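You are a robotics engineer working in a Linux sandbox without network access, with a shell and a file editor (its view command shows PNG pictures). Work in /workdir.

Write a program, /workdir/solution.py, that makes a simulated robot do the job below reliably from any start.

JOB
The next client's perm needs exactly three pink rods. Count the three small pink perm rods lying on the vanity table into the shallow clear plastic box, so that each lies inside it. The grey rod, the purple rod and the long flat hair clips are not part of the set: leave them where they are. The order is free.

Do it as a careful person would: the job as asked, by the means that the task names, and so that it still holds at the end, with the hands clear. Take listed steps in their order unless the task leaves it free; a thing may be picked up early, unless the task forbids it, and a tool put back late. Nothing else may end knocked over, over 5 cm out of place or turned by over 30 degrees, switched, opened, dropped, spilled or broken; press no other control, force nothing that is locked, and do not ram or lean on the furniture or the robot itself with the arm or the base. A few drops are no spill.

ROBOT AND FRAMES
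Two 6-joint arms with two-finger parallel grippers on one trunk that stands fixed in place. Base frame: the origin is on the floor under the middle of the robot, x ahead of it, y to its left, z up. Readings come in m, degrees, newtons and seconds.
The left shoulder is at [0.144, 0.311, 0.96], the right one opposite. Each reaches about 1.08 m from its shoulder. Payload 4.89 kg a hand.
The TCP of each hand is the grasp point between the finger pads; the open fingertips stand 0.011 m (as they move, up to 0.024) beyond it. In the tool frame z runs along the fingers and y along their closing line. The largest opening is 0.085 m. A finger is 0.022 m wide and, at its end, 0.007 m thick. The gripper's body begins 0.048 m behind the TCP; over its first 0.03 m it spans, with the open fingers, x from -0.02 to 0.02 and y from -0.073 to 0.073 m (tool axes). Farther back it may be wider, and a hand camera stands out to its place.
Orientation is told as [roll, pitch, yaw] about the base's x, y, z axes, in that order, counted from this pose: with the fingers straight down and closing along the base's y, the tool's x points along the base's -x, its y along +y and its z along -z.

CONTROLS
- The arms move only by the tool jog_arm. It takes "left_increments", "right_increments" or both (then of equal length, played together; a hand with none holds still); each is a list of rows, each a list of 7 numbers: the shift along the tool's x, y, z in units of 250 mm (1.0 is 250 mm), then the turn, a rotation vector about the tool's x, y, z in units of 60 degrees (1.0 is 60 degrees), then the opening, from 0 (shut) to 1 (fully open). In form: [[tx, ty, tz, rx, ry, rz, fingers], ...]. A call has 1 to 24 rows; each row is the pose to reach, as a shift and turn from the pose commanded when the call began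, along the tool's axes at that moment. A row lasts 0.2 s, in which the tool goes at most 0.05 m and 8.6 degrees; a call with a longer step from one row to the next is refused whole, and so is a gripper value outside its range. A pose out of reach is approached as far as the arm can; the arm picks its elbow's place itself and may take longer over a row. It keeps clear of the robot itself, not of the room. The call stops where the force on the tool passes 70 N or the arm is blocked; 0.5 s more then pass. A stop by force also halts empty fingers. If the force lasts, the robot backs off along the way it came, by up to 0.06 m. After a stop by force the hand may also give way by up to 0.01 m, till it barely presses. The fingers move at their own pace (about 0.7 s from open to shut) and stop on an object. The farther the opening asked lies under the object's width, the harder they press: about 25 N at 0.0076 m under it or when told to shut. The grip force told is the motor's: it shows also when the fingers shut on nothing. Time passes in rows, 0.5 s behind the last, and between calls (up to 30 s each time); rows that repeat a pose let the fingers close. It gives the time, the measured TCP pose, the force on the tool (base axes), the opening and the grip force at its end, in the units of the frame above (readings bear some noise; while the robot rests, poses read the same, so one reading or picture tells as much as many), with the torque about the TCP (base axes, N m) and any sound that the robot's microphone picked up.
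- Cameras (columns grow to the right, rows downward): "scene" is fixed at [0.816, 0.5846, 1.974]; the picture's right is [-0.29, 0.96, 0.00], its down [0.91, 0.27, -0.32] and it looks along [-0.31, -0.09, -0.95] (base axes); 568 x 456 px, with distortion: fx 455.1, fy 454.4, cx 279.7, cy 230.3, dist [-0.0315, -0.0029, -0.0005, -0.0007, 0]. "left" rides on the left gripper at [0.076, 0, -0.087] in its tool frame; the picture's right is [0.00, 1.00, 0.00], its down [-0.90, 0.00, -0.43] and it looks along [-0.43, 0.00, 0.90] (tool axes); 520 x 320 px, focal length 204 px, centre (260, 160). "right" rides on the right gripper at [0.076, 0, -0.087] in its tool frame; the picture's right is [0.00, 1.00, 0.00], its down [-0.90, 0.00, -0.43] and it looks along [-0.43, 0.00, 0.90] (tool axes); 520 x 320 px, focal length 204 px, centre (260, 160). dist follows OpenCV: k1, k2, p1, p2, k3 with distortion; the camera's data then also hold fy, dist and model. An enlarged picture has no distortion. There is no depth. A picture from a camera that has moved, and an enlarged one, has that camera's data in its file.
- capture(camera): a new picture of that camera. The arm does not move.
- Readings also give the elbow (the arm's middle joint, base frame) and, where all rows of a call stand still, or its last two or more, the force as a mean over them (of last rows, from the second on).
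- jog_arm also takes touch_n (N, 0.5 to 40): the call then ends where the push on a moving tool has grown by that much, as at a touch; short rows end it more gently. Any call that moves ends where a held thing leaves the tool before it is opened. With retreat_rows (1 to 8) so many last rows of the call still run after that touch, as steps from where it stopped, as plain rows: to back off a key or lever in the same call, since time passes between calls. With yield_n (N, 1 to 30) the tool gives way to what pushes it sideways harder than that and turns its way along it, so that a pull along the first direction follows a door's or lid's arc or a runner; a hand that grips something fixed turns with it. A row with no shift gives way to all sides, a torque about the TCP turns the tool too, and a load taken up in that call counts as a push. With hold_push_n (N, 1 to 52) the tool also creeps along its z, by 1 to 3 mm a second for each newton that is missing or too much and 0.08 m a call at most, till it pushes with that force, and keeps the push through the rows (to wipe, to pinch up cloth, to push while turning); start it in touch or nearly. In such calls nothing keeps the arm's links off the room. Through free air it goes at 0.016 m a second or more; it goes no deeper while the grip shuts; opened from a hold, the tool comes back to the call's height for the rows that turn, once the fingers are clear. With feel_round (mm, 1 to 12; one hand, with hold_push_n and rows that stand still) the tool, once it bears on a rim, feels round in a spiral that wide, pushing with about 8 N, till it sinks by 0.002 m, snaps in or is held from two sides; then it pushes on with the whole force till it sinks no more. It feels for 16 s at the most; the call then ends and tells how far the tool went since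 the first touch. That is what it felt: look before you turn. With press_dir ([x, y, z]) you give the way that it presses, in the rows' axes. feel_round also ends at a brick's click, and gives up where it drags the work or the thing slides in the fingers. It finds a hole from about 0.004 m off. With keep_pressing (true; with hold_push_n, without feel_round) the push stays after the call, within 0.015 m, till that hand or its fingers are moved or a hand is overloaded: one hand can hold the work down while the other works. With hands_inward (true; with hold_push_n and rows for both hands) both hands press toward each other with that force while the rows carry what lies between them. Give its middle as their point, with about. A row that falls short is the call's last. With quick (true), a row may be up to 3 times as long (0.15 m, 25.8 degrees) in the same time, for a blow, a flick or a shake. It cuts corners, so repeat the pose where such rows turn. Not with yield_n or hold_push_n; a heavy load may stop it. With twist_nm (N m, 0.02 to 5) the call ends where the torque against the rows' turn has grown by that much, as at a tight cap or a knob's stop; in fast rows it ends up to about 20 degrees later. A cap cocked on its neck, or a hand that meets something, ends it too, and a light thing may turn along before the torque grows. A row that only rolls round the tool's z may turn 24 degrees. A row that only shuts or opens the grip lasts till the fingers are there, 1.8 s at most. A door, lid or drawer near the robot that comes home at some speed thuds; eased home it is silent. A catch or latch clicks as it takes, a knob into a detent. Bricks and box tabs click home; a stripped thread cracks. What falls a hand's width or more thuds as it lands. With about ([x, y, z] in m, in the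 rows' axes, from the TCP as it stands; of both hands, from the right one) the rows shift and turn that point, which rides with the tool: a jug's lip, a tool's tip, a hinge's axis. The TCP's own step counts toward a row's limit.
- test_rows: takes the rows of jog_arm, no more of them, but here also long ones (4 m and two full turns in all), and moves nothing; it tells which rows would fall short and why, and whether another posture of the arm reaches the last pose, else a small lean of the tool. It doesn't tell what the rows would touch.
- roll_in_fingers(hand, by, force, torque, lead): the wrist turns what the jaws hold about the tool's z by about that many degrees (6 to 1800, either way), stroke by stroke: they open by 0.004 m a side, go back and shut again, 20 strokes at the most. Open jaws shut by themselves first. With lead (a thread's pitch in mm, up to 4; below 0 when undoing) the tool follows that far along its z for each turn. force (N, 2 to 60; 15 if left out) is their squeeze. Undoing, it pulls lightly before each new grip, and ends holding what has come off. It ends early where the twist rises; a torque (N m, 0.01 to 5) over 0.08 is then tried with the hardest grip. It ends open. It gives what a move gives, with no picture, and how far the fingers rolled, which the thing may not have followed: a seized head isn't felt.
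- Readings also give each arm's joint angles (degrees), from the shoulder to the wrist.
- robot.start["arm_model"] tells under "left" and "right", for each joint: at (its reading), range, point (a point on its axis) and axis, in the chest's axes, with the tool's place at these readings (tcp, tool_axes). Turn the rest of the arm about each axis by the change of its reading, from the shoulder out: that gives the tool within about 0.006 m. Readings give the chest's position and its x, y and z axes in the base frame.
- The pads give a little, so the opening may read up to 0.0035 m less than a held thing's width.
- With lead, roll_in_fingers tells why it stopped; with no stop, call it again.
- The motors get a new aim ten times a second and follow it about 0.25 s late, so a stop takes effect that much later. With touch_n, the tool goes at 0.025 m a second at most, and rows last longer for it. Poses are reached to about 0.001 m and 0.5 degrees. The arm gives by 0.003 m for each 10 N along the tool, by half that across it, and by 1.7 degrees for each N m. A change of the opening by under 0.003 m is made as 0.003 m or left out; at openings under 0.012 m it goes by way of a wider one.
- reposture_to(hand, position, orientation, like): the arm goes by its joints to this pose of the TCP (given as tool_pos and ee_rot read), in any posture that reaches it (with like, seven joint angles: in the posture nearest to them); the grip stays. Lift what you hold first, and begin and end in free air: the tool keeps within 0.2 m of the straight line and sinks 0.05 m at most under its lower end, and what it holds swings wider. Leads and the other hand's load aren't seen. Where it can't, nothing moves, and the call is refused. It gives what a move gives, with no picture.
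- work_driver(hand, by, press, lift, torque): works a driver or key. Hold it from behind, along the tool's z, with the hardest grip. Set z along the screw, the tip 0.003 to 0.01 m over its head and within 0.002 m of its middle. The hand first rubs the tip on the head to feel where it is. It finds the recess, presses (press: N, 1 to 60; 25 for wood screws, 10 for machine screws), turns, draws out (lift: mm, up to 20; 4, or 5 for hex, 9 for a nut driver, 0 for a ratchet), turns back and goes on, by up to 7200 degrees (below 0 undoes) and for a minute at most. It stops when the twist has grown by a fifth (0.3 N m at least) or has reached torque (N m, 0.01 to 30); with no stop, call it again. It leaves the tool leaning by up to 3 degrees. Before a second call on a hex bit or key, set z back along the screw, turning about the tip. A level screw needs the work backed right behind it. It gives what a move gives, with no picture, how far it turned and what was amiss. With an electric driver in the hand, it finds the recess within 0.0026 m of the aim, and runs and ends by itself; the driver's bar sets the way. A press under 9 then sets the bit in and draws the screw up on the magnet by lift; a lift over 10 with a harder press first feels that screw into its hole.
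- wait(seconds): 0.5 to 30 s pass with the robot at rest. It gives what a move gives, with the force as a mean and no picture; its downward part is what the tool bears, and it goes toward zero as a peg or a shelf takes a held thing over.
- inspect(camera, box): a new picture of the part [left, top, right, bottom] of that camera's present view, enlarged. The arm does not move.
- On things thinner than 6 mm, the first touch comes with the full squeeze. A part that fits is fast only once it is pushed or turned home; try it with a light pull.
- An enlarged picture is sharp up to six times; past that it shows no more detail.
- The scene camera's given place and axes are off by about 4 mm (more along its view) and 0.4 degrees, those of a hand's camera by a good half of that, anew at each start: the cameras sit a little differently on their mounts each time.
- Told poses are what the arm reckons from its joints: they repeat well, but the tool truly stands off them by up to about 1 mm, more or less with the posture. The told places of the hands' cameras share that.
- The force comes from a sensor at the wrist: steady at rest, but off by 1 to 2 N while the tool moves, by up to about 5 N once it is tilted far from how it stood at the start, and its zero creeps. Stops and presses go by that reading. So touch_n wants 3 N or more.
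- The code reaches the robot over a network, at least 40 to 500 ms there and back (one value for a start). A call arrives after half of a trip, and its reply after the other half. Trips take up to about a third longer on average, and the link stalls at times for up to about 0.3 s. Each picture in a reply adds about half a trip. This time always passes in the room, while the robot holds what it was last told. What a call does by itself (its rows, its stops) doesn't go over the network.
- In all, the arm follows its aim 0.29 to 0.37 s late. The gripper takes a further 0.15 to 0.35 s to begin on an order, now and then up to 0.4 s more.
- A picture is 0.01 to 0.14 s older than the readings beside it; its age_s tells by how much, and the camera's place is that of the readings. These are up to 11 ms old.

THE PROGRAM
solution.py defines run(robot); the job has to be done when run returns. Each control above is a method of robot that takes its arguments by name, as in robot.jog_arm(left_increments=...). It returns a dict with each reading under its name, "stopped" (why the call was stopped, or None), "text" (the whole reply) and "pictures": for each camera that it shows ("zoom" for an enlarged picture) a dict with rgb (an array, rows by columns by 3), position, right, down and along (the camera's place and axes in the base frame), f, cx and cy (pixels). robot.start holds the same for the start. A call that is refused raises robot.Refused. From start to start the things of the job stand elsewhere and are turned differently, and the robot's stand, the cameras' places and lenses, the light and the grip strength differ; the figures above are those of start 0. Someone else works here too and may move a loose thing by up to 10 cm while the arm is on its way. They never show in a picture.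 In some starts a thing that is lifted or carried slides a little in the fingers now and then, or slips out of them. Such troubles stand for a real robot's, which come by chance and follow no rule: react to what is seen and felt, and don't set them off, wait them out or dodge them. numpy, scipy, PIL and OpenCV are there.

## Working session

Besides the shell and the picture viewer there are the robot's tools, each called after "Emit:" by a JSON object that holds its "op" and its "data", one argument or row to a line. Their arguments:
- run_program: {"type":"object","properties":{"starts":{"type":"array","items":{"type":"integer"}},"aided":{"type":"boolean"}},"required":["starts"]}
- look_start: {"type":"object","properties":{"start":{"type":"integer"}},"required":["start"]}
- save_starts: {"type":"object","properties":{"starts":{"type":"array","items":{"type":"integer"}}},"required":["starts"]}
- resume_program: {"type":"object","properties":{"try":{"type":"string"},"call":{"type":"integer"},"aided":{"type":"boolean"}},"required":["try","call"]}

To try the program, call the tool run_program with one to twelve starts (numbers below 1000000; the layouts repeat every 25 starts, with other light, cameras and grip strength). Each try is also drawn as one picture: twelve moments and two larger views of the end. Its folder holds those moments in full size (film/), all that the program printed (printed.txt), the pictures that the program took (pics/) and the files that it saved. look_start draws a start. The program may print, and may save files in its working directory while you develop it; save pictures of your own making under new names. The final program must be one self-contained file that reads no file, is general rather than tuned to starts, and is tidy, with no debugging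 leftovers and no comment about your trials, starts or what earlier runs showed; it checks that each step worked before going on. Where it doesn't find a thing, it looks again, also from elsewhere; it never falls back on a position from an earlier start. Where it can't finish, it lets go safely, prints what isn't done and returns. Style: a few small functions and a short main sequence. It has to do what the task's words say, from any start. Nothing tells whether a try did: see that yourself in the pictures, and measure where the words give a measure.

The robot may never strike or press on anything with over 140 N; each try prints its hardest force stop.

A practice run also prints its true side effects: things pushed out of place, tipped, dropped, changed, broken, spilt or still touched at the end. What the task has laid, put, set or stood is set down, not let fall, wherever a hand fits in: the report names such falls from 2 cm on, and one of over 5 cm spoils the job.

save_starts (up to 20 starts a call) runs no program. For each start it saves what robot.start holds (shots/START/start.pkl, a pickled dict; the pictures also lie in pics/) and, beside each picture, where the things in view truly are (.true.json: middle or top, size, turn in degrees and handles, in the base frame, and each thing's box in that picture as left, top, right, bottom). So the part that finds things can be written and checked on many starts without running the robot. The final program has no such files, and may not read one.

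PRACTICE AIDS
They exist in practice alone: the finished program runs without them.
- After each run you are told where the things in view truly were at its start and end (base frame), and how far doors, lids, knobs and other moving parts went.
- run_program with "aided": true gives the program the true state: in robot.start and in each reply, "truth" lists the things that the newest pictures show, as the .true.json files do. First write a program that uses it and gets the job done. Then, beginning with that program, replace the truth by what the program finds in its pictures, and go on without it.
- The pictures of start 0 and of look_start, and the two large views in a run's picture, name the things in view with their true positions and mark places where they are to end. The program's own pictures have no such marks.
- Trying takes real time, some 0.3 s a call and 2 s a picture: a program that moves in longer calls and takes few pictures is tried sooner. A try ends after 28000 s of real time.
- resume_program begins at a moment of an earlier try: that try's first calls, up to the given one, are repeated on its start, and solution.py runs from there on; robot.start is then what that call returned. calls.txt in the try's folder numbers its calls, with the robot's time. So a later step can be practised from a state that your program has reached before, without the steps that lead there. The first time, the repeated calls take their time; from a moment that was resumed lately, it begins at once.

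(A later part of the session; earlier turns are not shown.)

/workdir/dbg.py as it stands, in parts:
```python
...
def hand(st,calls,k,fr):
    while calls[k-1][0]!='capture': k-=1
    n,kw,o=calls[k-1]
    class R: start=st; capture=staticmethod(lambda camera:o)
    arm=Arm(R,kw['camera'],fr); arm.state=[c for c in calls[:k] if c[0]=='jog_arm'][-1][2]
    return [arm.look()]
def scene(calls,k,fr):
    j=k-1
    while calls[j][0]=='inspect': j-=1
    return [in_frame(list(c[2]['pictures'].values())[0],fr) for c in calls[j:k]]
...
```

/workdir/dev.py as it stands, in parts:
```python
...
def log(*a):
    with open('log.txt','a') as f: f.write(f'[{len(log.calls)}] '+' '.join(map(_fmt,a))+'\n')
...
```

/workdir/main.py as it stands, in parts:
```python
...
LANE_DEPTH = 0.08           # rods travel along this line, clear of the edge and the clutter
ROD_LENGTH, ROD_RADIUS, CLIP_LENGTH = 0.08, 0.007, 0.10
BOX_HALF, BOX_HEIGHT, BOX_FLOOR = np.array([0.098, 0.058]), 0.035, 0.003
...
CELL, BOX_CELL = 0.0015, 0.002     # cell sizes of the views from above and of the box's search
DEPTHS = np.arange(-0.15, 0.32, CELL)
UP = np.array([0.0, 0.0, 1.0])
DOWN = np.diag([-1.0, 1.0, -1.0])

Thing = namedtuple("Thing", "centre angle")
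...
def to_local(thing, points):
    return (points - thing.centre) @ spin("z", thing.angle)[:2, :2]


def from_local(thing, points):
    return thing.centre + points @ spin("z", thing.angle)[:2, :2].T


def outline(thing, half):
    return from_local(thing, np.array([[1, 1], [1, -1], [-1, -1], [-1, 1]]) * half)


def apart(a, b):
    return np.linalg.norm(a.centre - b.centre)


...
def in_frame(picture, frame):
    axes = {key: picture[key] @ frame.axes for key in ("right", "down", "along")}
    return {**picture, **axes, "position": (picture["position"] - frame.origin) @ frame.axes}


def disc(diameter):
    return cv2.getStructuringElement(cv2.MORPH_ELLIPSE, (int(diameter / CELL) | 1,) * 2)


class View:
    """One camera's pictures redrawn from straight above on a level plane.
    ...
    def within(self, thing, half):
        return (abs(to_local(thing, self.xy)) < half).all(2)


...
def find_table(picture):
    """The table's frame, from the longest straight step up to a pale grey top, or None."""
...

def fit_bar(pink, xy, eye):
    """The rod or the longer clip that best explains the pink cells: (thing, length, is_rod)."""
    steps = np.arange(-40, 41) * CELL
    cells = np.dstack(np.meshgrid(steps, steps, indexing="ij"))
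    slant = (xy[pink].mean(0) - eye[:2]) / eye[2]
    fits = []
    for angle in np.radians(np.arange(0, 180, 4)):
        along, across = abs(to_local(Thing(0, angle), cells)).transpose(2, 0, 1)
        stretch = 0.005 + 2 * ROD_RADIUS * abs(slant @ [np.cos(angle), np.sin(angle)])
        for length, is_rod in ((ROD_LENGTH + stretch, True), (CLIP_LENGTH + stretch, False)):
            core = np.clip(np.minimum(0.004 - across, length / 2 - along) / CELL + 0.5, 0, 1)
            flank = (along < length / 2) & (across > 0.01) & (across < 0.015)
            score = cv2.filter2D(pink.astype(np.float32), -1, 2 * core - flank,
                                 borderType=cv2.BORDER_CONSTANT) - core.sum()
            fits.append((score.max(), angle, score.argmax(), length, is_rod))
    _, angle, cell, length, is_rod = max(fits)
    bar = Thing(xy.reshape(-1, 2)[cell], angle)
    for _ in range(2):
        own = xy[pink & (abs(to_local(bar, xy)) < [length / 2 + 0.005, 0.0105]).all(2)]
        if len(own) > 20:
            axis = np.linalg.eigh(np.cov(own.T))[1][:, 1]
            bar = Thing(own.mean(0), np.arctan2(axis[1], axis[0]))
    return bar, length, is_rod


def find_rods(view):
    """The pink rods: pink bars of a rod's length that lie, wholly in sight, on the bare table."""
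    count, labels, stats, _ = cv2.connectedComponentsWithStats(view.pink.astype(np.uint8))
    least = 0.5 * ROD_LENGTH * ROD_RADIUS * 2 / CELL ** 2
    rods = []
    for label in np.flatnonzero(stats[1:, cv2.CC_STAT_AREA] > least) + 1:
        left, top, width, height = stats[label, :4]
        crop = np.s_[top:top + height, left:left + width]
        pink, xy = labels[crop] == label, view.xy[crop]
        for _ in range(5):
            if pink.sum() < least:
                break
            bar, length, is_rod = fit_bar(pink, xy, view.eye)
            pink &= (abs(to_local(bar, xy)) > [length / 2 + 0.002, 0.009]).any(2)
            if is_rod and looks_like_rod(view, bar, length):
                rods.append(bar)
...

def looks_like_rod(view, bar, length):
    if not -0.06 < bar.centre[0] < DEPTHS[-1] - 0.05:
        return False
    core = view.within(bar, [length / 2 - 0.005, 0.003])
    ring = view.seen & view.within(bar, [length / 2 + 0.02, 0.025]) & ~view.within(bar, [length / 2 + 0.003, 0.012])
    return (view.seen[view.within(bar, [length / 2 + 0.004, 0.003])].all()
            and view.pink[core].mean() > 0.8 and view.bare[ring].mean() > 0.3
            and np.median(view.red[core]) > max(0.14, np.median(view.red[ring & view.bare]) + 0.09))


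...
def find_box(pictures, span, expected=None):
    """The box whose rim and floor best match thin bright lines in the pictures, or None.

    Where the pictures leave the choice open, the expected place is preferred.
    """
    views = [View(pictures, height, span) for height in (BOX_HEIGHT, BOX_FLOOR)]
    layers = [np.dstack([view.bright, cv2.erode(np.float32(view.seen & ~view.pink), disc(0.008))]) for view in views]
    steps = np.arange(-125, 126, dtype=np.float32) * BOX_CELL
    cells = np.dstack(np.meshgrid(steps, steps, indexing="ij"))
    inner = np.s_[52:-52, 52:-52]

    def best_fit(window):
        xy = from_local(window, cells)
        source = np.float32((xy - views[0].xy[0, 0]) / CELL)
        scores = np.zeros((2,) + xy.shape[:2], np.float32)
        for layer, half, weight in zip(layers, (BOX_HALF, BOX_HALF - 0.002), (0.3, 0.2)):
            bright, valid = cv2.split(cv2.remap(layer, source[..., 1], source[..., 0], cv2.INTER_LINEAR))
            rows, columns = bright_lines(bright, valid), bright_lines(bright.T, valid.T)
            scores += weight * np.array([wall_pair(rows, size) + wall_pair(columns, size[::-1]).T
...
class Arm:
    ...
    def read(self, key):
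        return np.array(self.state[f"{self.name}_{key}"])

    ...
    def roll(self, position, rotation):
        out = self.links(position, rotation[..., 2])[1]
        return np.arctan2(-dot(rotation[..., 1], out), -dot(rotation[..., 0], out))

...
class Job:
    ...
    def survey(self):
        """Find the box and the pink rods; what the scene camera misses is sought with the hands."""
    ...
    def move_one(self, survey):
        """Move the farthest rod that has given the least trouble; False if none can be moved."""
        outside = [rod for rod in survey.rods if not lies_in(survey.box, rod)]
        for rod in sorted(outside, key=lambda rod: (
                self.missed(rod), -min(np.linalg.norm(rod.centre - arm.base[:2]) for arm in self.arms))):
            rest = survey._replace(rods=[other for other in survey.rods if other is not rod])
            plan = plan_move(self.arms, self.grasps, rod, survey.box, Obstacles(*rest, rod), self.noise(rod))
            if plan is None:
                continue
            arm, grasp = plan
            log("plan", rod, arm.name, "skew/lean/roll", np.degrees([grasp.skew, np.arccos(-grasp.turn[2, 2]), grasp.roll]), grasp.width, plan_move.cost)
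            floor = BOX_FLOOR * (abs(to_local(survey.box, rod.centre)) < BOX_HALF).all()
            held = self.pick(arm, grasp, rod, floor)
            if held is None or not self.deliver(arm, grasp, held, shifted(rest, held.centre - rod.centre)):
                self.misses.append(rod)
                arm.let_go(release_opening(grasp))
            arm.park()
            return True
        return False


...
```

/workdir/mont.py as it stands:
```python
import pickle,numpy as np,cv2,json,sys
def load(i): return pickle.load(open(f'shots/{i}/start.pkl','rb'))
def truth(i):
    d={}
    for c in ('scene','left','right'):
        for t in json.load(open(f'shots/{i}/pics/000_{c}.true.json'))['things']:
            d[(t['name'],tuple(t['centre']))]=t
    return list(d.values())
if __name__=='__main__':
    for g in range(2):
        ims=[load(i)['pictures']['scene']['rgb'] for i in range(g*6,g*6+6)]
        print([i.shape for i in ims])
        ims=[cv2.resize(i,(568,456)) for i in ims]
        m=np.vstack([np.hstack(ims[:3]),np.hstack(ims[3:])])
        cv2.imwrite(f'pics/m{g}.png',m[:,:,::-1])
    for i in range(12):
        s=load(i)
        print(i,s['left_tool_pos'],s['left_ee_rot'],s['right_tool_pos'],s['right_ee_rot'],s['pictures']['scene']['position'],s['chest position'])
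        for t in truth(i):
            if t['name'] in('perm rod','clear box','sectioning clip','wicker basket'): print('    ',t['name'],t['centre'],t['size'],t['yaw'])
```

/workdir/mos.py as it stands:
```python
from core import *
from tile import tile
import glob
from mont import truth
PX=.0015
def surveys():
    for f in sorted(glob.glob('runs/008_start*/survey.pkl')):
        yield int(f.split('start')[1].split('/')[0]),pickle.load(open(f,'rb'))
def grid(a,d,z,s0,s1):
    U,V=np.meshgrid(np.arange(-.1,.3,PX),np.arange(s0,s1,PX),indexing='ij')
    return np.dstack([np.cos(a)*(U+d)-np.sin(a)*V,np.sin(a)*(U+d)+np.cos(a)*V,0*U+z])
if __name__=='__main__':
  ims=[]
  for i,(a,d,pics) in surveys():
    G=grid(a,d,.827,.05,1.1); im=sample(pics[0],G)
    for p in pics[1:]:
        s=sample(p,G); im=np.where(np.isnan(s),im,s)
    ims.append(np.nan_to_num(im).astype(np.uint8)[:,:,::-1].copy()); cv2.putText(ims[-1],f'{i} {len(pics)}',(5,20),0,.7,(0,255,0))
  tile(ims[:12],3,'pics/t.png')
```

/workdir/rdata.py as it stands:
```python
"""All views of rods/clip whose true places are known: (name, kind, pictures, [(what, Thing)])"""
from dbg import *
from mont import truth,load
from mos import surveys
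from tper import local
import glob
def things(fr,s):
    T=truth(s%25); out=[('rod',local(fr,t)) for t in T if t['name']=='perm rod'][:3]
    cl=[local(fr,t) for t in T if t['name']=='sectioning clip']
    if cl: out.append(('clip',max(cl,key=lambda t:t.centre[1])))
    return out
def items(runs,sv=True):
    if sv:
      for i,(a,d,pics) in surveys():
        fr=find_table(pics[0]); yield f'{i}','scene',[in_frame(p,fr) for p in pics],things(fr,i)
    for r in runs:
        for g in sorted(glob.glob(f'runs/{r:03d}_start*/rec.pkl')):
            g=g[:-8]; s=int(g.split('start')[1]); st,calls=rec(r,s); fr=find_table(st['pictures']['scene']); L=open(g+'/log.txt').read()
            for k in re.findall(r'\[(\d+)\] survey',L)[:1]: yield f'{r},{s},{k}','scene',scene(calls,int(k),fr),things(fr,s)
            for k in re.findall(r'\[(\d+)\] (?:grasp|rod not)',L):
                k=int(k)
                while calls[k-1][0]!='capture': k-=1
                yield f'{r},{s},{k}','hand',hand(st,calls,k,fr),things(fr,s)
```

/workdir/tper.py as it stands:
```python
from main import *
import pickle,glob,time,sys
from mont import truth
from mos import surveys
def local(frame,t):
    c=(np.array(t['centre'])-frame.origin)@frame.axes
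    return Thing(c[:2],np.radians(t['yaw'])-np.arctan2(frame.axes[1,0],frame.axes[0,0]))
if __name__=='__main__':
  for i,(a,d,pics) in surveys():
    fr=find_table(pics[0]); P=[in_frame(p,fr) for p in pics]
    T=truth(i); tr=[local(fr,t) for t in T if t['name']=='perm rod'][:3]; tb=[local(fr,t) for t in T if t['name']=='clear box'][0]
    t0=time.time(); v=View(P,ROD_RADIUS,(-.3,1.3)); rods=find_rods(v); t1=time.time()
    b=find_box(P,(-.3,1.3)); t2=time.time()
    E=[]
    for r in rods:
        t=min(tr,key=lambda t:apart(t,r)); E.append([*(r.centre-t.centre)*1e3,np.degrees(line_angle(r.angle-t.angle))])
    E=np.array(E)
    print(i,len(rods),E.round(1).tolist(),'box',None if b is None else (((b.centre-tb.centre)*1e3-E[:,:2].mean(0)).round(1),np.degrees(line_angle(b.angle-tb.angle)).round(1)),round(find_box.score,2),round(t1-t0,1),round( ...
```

View /workdir/pics/t.png

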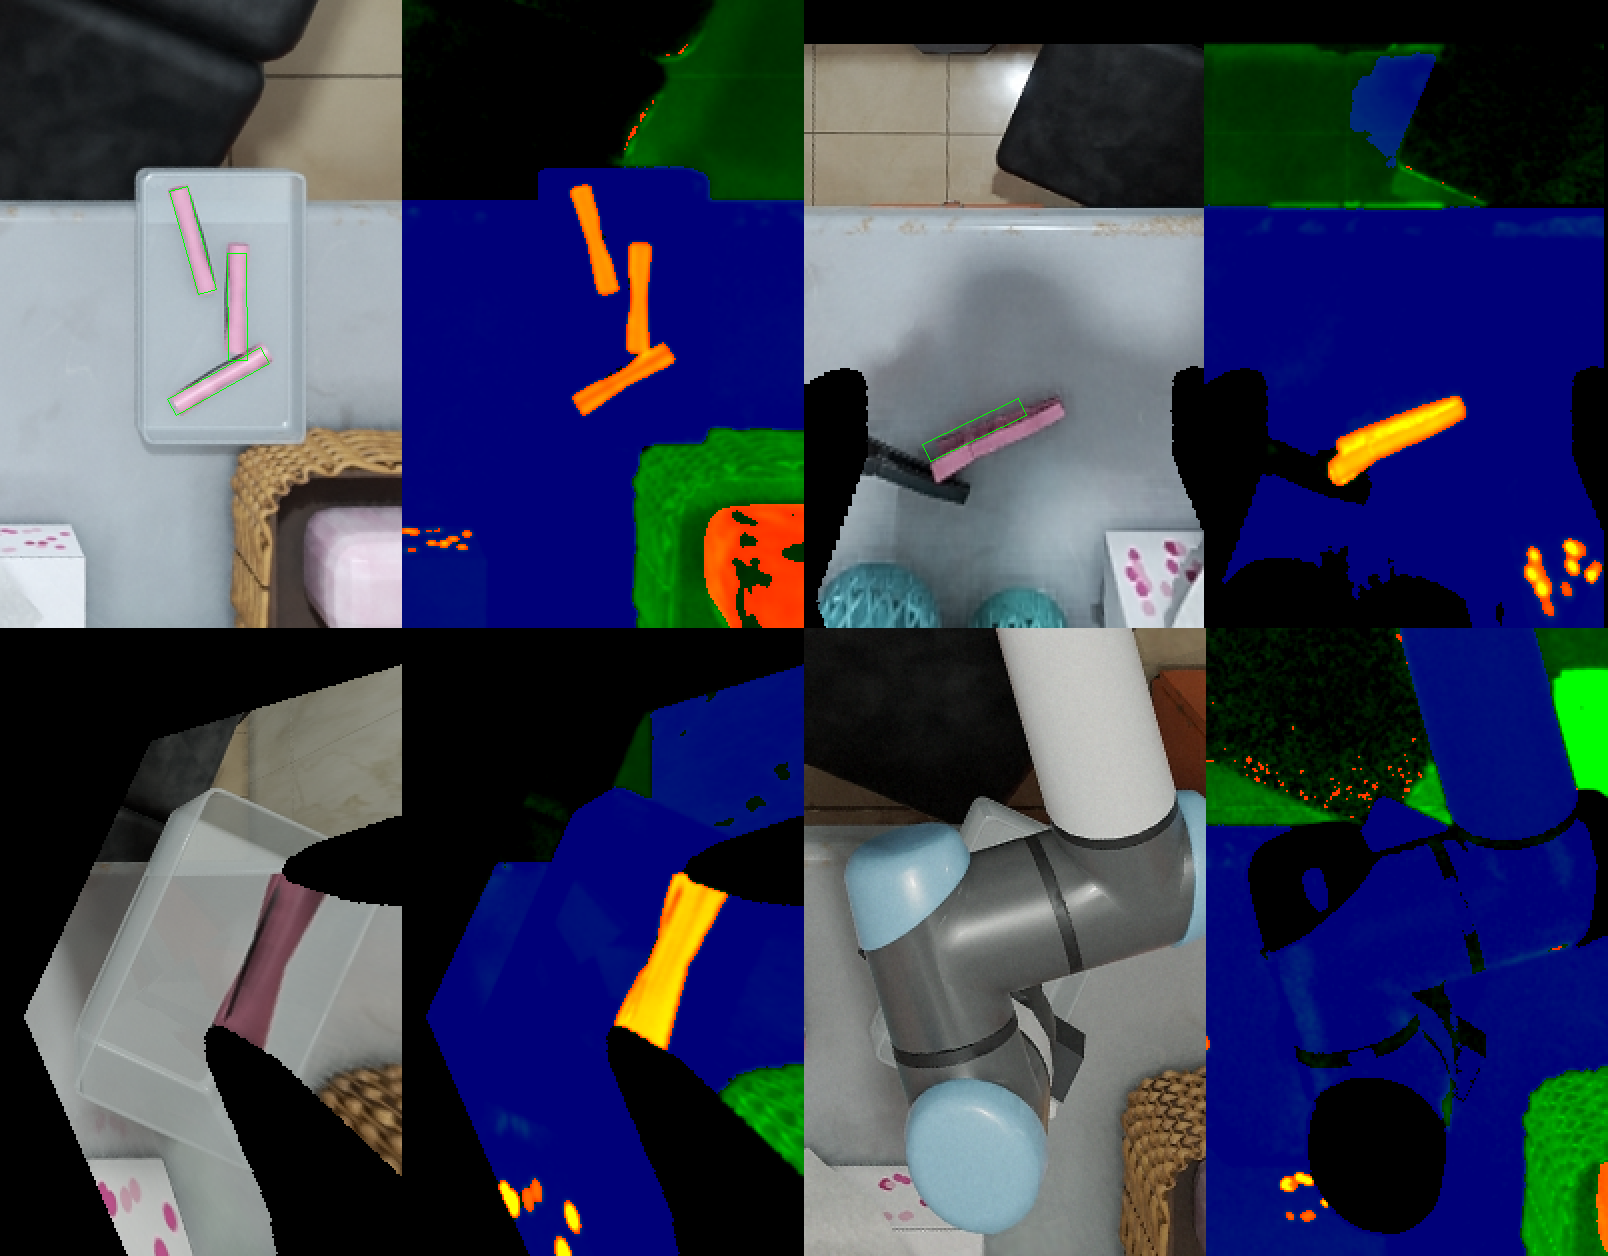

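```bash
cd /workdir && python3 - <<'E'
s=open('main.py').read()
old=s[s.index("def fit_bar(pink, xy, eye):"):s.index("def looks_like_rod")]
new='''def fit_bar(pink, xy, eye):
    """The rod-sized bar that best covers the pink cells, with its length as the camera sees it."""
    cells = square_grid(40, CELL)
    slant = (xy[pink].mean(0) - eye[:2]) / eye[2]
    fits = []
    for angle in np.radians(np.arange(0, 180, 4)):
        along, across = abs(to_local(Thing(0, angle), cells)).transpose(2, 0, 1)
        length = ROD_LENGTH + 0.005 + 2 * ROD_RADIUS * abs(slant @ [np.cos(angle), np.sin(angle)])
        core = np.clip(np.minimum(0.004 - across, length / 2 - along) / CELL + 0.5, 0, 1)
        border = abs(np.maximum(along - length / 2, across - 0.008) - 0.0045) < 0.0025
        score = cv2.filter2D(np.float32(pink), -1, 2 * core - border, borderType=cv2.BORDER_CONSTANT) - core.sum()
        fits.append((score.max(), angle, score.argmax(), length))
    _, angle, cell, length = max(fits)
    bar = Thing(xy.reshape(-1, 2)[cell], angle)
    for _ in range(2):
        own = xy[pink & covers(bar, [length / 2 + 0.003, 0.0105], xy)]
        if len(own) > 20:
            axis = np.linalg.eigh(np.cov(own.T))[1][:, 1]
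            bar = Thing(own.mean(0), np.arctan2(axis[1], axis[0]))
    return bar, length


def split_patch(pink, xy, eye):
    """The rod-sized bars in one pink patch. A bar that runs on beyond its ends is a hair clip."""
    bars = []
    while pink.sum() > HALF_ROD_CELLS and len(bars) < 5:
        bar, length = fit_bar(pink, xy, eye)
        pink = pink & ~covers(bar, [length / 2 + 0.001, 0.009], xy)
        bars.append((bar, length))
    clips = [bar for bar, length in bars
             if (pink & covers(bar, [length / 2 + 0.025, 0.004], xy)).sum() > 0.008 ** 2 / CELL ** 2]
    return [(bar, length) for bar, length in bars if not any(covers(clip, [0.04, 0.016], bar.centre) for clip in clips)]


def find_rods(view):
    """The pink rods: pink bars of a rod's length that lie, wholly in sight, on the bare table."""
    _, labels, stats, _ = cv2.connectedComponentsWithStats(np.uint8(view.pink))
    rods = []
    for label in np.flatnonzero(stats[1:, cv2.CC_STAT_AREA] > HALF_ROD_CELLS) + 1:
        left, top, width, height = stats[label, :4]
        crop = np.s_[top:top + height, left:left + width]
        bars = split_patch(labels[crop] == label, view.xy[crop], view.eye)
        rods += [bar for bar, length in bars if looks_like_rod(view, bar, length)]
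    return rods


'''
s=s.replace(old,new)
def rep(a,b):
    global s
    assert s.count(a)==1,(s.count(a),a); s=s.replace(a,b)
rep('''def outline(thing, half):''','''def covers(thing, half, points):
    return (abs(to_local(thing, points)) < half).all(-1)


def square_grid(cells, size):
    steps = np.arange(-cells, cells + 1) * size
    return np.dstack(np.meshgrid(steps, steps, indexing="ij"))


def outline(thing, half):''')
rep("        return (abs(to_local(thing, self.xy)) < half).all(2)","        return covers(thing, half, self.xy)")
rep('''    steps = np.arange(-125, 126, dtype=np.float32) * BOX_CELL
    cells = np.dstack(np.meshgrid(steps, steps, indexing="ij"))
    inner = np.s_[52:-52, 52:-52]
''','''    cells, inner = square_grid(125, BOX_CELL), np.s_[52:-52, 52:-52]
''')
rep("ROD_LENGTH, ROD_RADIUS, CLIP_LENGTH = 0.08, 0.007, 0.10","ROD_LENGTH, ROD_RADIUS = 0.08, 0.007")
rep("DEPTHS = np.arange(-0.15, 0.32, CELL)\n","DEPTHS = np.arange(-0.15, 0.32, CELL)\nHALF_ROD_CELLS = ROD_LENGTH * ROD_RADIUS / CELL ** 2\n")
rep("floor = BOX_FLOOR * (abs(to_local(survey.box, rod.centre)) < BOX_HALF).all()","floor = BOX_FLOOR * covers(survey.box, BOX_HALF, rod.centre)")
open('main.py','w').write(s)
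E
cat > rtest.py <<'E'
from rdata import *
# every survey must give three rods; no picture may give a rod at the clip's place
N=0
for i,(a,d,pics) in surveys():
    fr=find_table(pics[0]); R=find_rods(View([in_frame(p,fr) for p in pics],ROD_RADIUS,(-.5,1.3))); N+=1
    if len(R)!=3: print(i,len(R))
for r in map(int,sys.argv[1:]):
  for g in sorted(glob.glob(f'runs/{r:03d}_start*/rec.pkl')):
    g=g[:-8]; s=int(g.split('start')[1]); st,calls=rec(r,s); fr=find_table(st['pictures']['scene']); L=open(g+'/log.txt').read()
    clip=[t for w,t in things(fr,s) if w=='clip']
    for k,w in re.findall(r'\[(\d+)\] (survey|grasp|rod not|close look|box)',L):
        k=int(k)
        while not calls[k-1][2]['pictures']: k-=1
        sc=calls[k-1][1]['camera']=='scene'
        if sc and w!='survey': continue
        P=scene(calls,k,fr) if sc else hand(st,calls,k,fr); N+=1
        R=find_rods(View(P,ROD_RADIUS,(-.5,1.3)))
        if w=='survey' and len(R)!=3 or w in('grasp','rod not') and not R or any(apart(c,x)<.03 for c in clip for x in R): print(f'{r},{s},{k}',w,[x.centre.round(3).tolist() for x in R],flush=True)
print(N)
E
time python3 rtest.py 9 10 11
```

```text
9,100,70 grasp [[0.065, 0.209], [0.141, 0.112]]
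10,114,52 grasp [[0.151, 0.409], [0.184, 0.246], [0.175, 0.165]]
10,128,33 grasp [[0.153, 0.212], [0.172, 0.414]]
10,128,60 box [[0.153, 0.215]]
11,151,51 grasp [[0.093, 0.336], [0.174, 0.158]]
11,154,55 grasp [[0.069, 0.216], [0.181, 0.217], [0.203, 0.202]]
11,154,72 survey [[0.057, 0.535], [0.053, 0.758], [0.131, 0.512], [0.176, 0.213]]
11,154,92 survey [[0.057, 0.535], [0.066, 0.559], [0.131, 0.512], [0.176, 0.213]]
11,156,33 grasp [[0.099, 0.242], [0.169, 0.162], [0.196, 0.331]]
11,157,51 grasp [[0.048, 0.558], [0.118, 0.311], [0.149, 0.2]]
11,158,60 box [[0.168, 0.156]]
200
real	2m15.710s
user	2m6.270s
sys	0m6.731s
```

```bash
cd /workdir && cat > bdata.py <<'E'
from rdata import *
import pickle
out=[]; g=square_grid(125,BOX_CELL)
def add(n,k,P,b):
    item=[]
    for z in (BOX_HEIGHT,BOX_FLOOR):
        v=View(P,z,b.centre[1]+np.array([-.3,.3])); c=np.float32((from_local(b,g)-v.xy[0,0])/CELL)
        item.append(cv2.remap(np.dstack([v.bright,cv2.erode(np.float32(v.seen&~v.pink),disc(.008))]),c[...,1],c[...,0],cv2.INTER_LINEAR).astype(np.float16))
    out.append((n,k,item))
def shift_of(P,tr):
    rods=find_rods(View(P,ROD_RADIUS,(-.3,1.3)))
    E=[r.centre-min(tr,key=lambda t:apart(t,r)).centre for r in rods]
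    return np.median([e for e in E if np.linalg.norm(e)<.03],0)
def tbox(fr,s): return local(fr,[t for t in truth(s%25) if t['name']=='clear box'][0])
for i,(a,d,pics) in surveys():
    fr=find_table(pics[0]); P=[in_frame(p,fr) for p in pics]; b=tbox(fr,i)
    add(f'{i}','scene',P,Thing(b.centre+shift_of(P,[t for w,t in things(fr,i) if w=='rod']),b.angle))
for r in map(int,sys.argv[1:]):
  for f in sorted(glob.glob(f'runs/{r:03d}_start*/rec.pkl')):
    f=f[:-8]; s=int(f.split('start')[1]); st,calls=rec(r,s); fr=find_table(st['pictures']['scene']); L=open(f+'/log.txt').read(); b=tbox(fr,s)
    k=int(re.findall(r'\[(\d+)\] survey',L)[0]); P=scene(calls,k,fr)
    add(f'{s}/{k}','scene',P,Thing(b.centre+shift_of(P,[t for w,t in things(fr,s) if w=='rod']),b.angle))
    ks=[int(k) for k in re.findall(r'\[(\d+)\] box',L)]
    for k in ks[::3 if s==100 else 1]: add(f'{s}/{k}','hand',hand(st,calls,k,fr),b)
pickle.dump(out,open('bdata.pkl','wb')); print(len(out))
E
python3 bdata.py 9 10 11; cat > btune.py <<'E'
import numpy as np,cv2,pickle,sys
V=[(n,k,[cv2.split(x.astype(np.float32)) for x in it]) for n,k,it in pickle.load(open('bdata.pkl','rb'))]
def lines(b,v,p):
    sm=cv2.GaussianBlur(b,(9,1),p['bl']); dr=[sm-(np.roll(sm,s,0)*(1-p['d2'])+p['d2']*np.roll(sm,2*s,0)) for s in(-1,1)]
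    pk=np.maximum(p['mix']*np.minimum(*dr)+(1-p['mix'])/2*sum(dr),0)
    if p['rel']: nz=p['nz']*.3+p['rel']*np.median(abs(dr[0][v>.9]))
    else: nz=p['nz']
    return (pk/(pk+nz)-p['bias'])*v
def pair(l,half,p):
    a,b=half; w=cv2.blur(l,(2*b-5,1)); w=(1-p['dm'])*w+p['dm']*cv2.dilate(w,np.ones((3,1)))
    if p['dm2']: w=(1-p['dm2'])*w+p['dm2']*cv2.dilate(w,np.ones((3,1)))
    q=np.roll(w,a,0),np.roll(w,-a,0); return (1-p['mn'])*sum(q)/2+p['mn']*np.minimum(*q)
def maps(it,p):
    S=0
    for (b,v),h,w in zip(it,((49,29),(49-p['fi'],29-p['fi'])),(1-p['wf'],p['wf'])):
        r,c=lines(b,v,p),lines(b.T.copy(),v.T,p)
        S=S+w/2*np.array([pair(r,z,p)+pair(c,z[::-1],p).T for z in(h,h[::-1])])
    return S[:,52:-52,52:-52]
X=np.arange(-73,74)*.002; d=np.hypot(*np.meshgrid(X,X)); ring=(d>.025)&(d<.1); dk=cv2.getStructuringElement(cv2.MORPH_ELLIPSE,(9,9))
K=np.array([v[1]=='scene' for v in V])
def ev(p):
    R=[];NUL=[]
    for n,k,it in V:
        m,m2=maps(it,p); t=m[d<.008].max(); R.append([t,t-max(m[d>.011].max(),m2.max()),t-np.median(m)])
        NUL.append(cv2.dilate(m,dk)[ring])
    return np.array(R),np.array(NUL)
def rates(R,NUL,th,bonus):
    top=(R[:,0]-np.minimum(R[:,1],0))
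    acc=(R[:,0]+bonus>np.maximum(th,R[:,0]-R[:,1]))[~K]; fa=(NUL+bonus>np.maximum(th,top)[:,None])[~K]
    return 1-acc.mean(),fa.mean()
def obj(p):
    R,N=ev(p); s=R[K,2].mean()
    return -np.mean(np.exp(-R[K,1]/s/.1))-.5*np.mean(np.exp(-(R[~K,1]/s+.08)/.08))-np.mean(np.exp(-(R[:,0]/s+.05)/.08))
if __name__=='__main__':
  p=dict(bl=1.8,d2=0,mix=.4,nz=.025,rel=0,bias=.22,dm=.7,dm2=0,mn=.5,fi=1,wf=.4)
  def report():
    R,N=ev(p); print('scene min score/margin',R[K,:2].min(0).round(3),'hand pct',np.percentile(R[~K,:2],[0,5,20,50],axis=0).round(3).T.tolist())
    print([(th,b,np.round(rates(R,N,th,b),3).tolist()) for th in(.03,.05,.08) for b in(.02,.035,.05)],flush=True)
  report()
  opts=dict(d2=[0,.5,1],rel=[0,1,2,4],mix=[1,.7,.4,0],dm2=[0,.4,.7],dm=[.4,.7,1],nz=[.008,.015,.025,.04],wf=[.3,.4,.5],fi=[1,2],bias=[.12,.17,.22,.28,.35],bl=[1.2,1.8,3],mn=[.25,.5,.75])
  best=obj(p); print(best)
  for it in range(3):
      for k,vs in opts.items():
        for v in vs:
            if v==p[k]: continue
            o=obj({**p,k:v})
            if o>best: best=o; p[k]=v
      print(best,p,flush=True)
  report()
E
time timeout 400 python3 btune.py
```

```text
81
scene min score/margin [0.127 0.06 ] hand pct [[-0.066, 0.018, 0.043, 0.117], [-0.073, -0.011, 0.001, 0.029]]
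[(0.03, 0.02, [0.038, 0.003]), (0.03, 0.035, [0.019, 0.009]), (0.03, 0.05, [0.019, 0.016]), (0.05, 0.02, [0.132, 0.002]), (0.05, 0.035, [0.019, 0.006]), (0.05, 0.05, [0.019, 0.013]), (0.08, 0.02, [0.283, 0.002]), (0.08, 0.035, [0.208, 0.004]), (0.08, 0.05, [0.132, 0.007])]
-0.25351125
-0.123345524 {'bl': 1.2, 'd2': 0.5, 'mix': 0, 'nz': 0.04, 'rel': 1, 'bias': 0.22, 'dm': 0.7, 'dm2': 0.4, 'mn': 0.5, 'fi': 2, 'wf': 0.5}
-0.114101626 {'bl': 1.2, 'd2': 0, 'mix': 0, 'nz': 0.015, 'rel': 1, 'bias': 0.22, 'dm': 0.7, 'dm2': 0.4, 'mn': 0.25, 'fi': 1, 'wf': 0.5}
-0.11280451 {'bl': 1.2, 'd2': 0, 'mix': 0, 'nz': 0.008, 'rel': 2, 'bias': 0.22, 'dm': 0.7, 'dm2': 0.4, 'mn': 0.25, 'fi': 1, 'wf': 0.5}
scene min score/margin [0.362 0.124] hand pct [[0.084, 0.129, 0.201, 0.237], [-0.023, -0.001, 0.014, 0.066]]
[(0.03, 0.02, [0.019, 0.003]), (0.03, 0.035, [0.0, 0.005]), (0.03, 0.05, [0.0, 0.008]), (0.05, 0.02, [0.019, 0.003]), (0.05, 0.035, [0.0, 0.005]), (0.05, 0.05, [0.0, 0.008]), (0.08, 0.02, [0.019, 0.003]), (0.08, 0.035, [0.0, 0.005]), (0.08, 0.05, [0.0, 0.008])]
real	0m33.841s
user	0m33.360s
sys	0m0.339s
```

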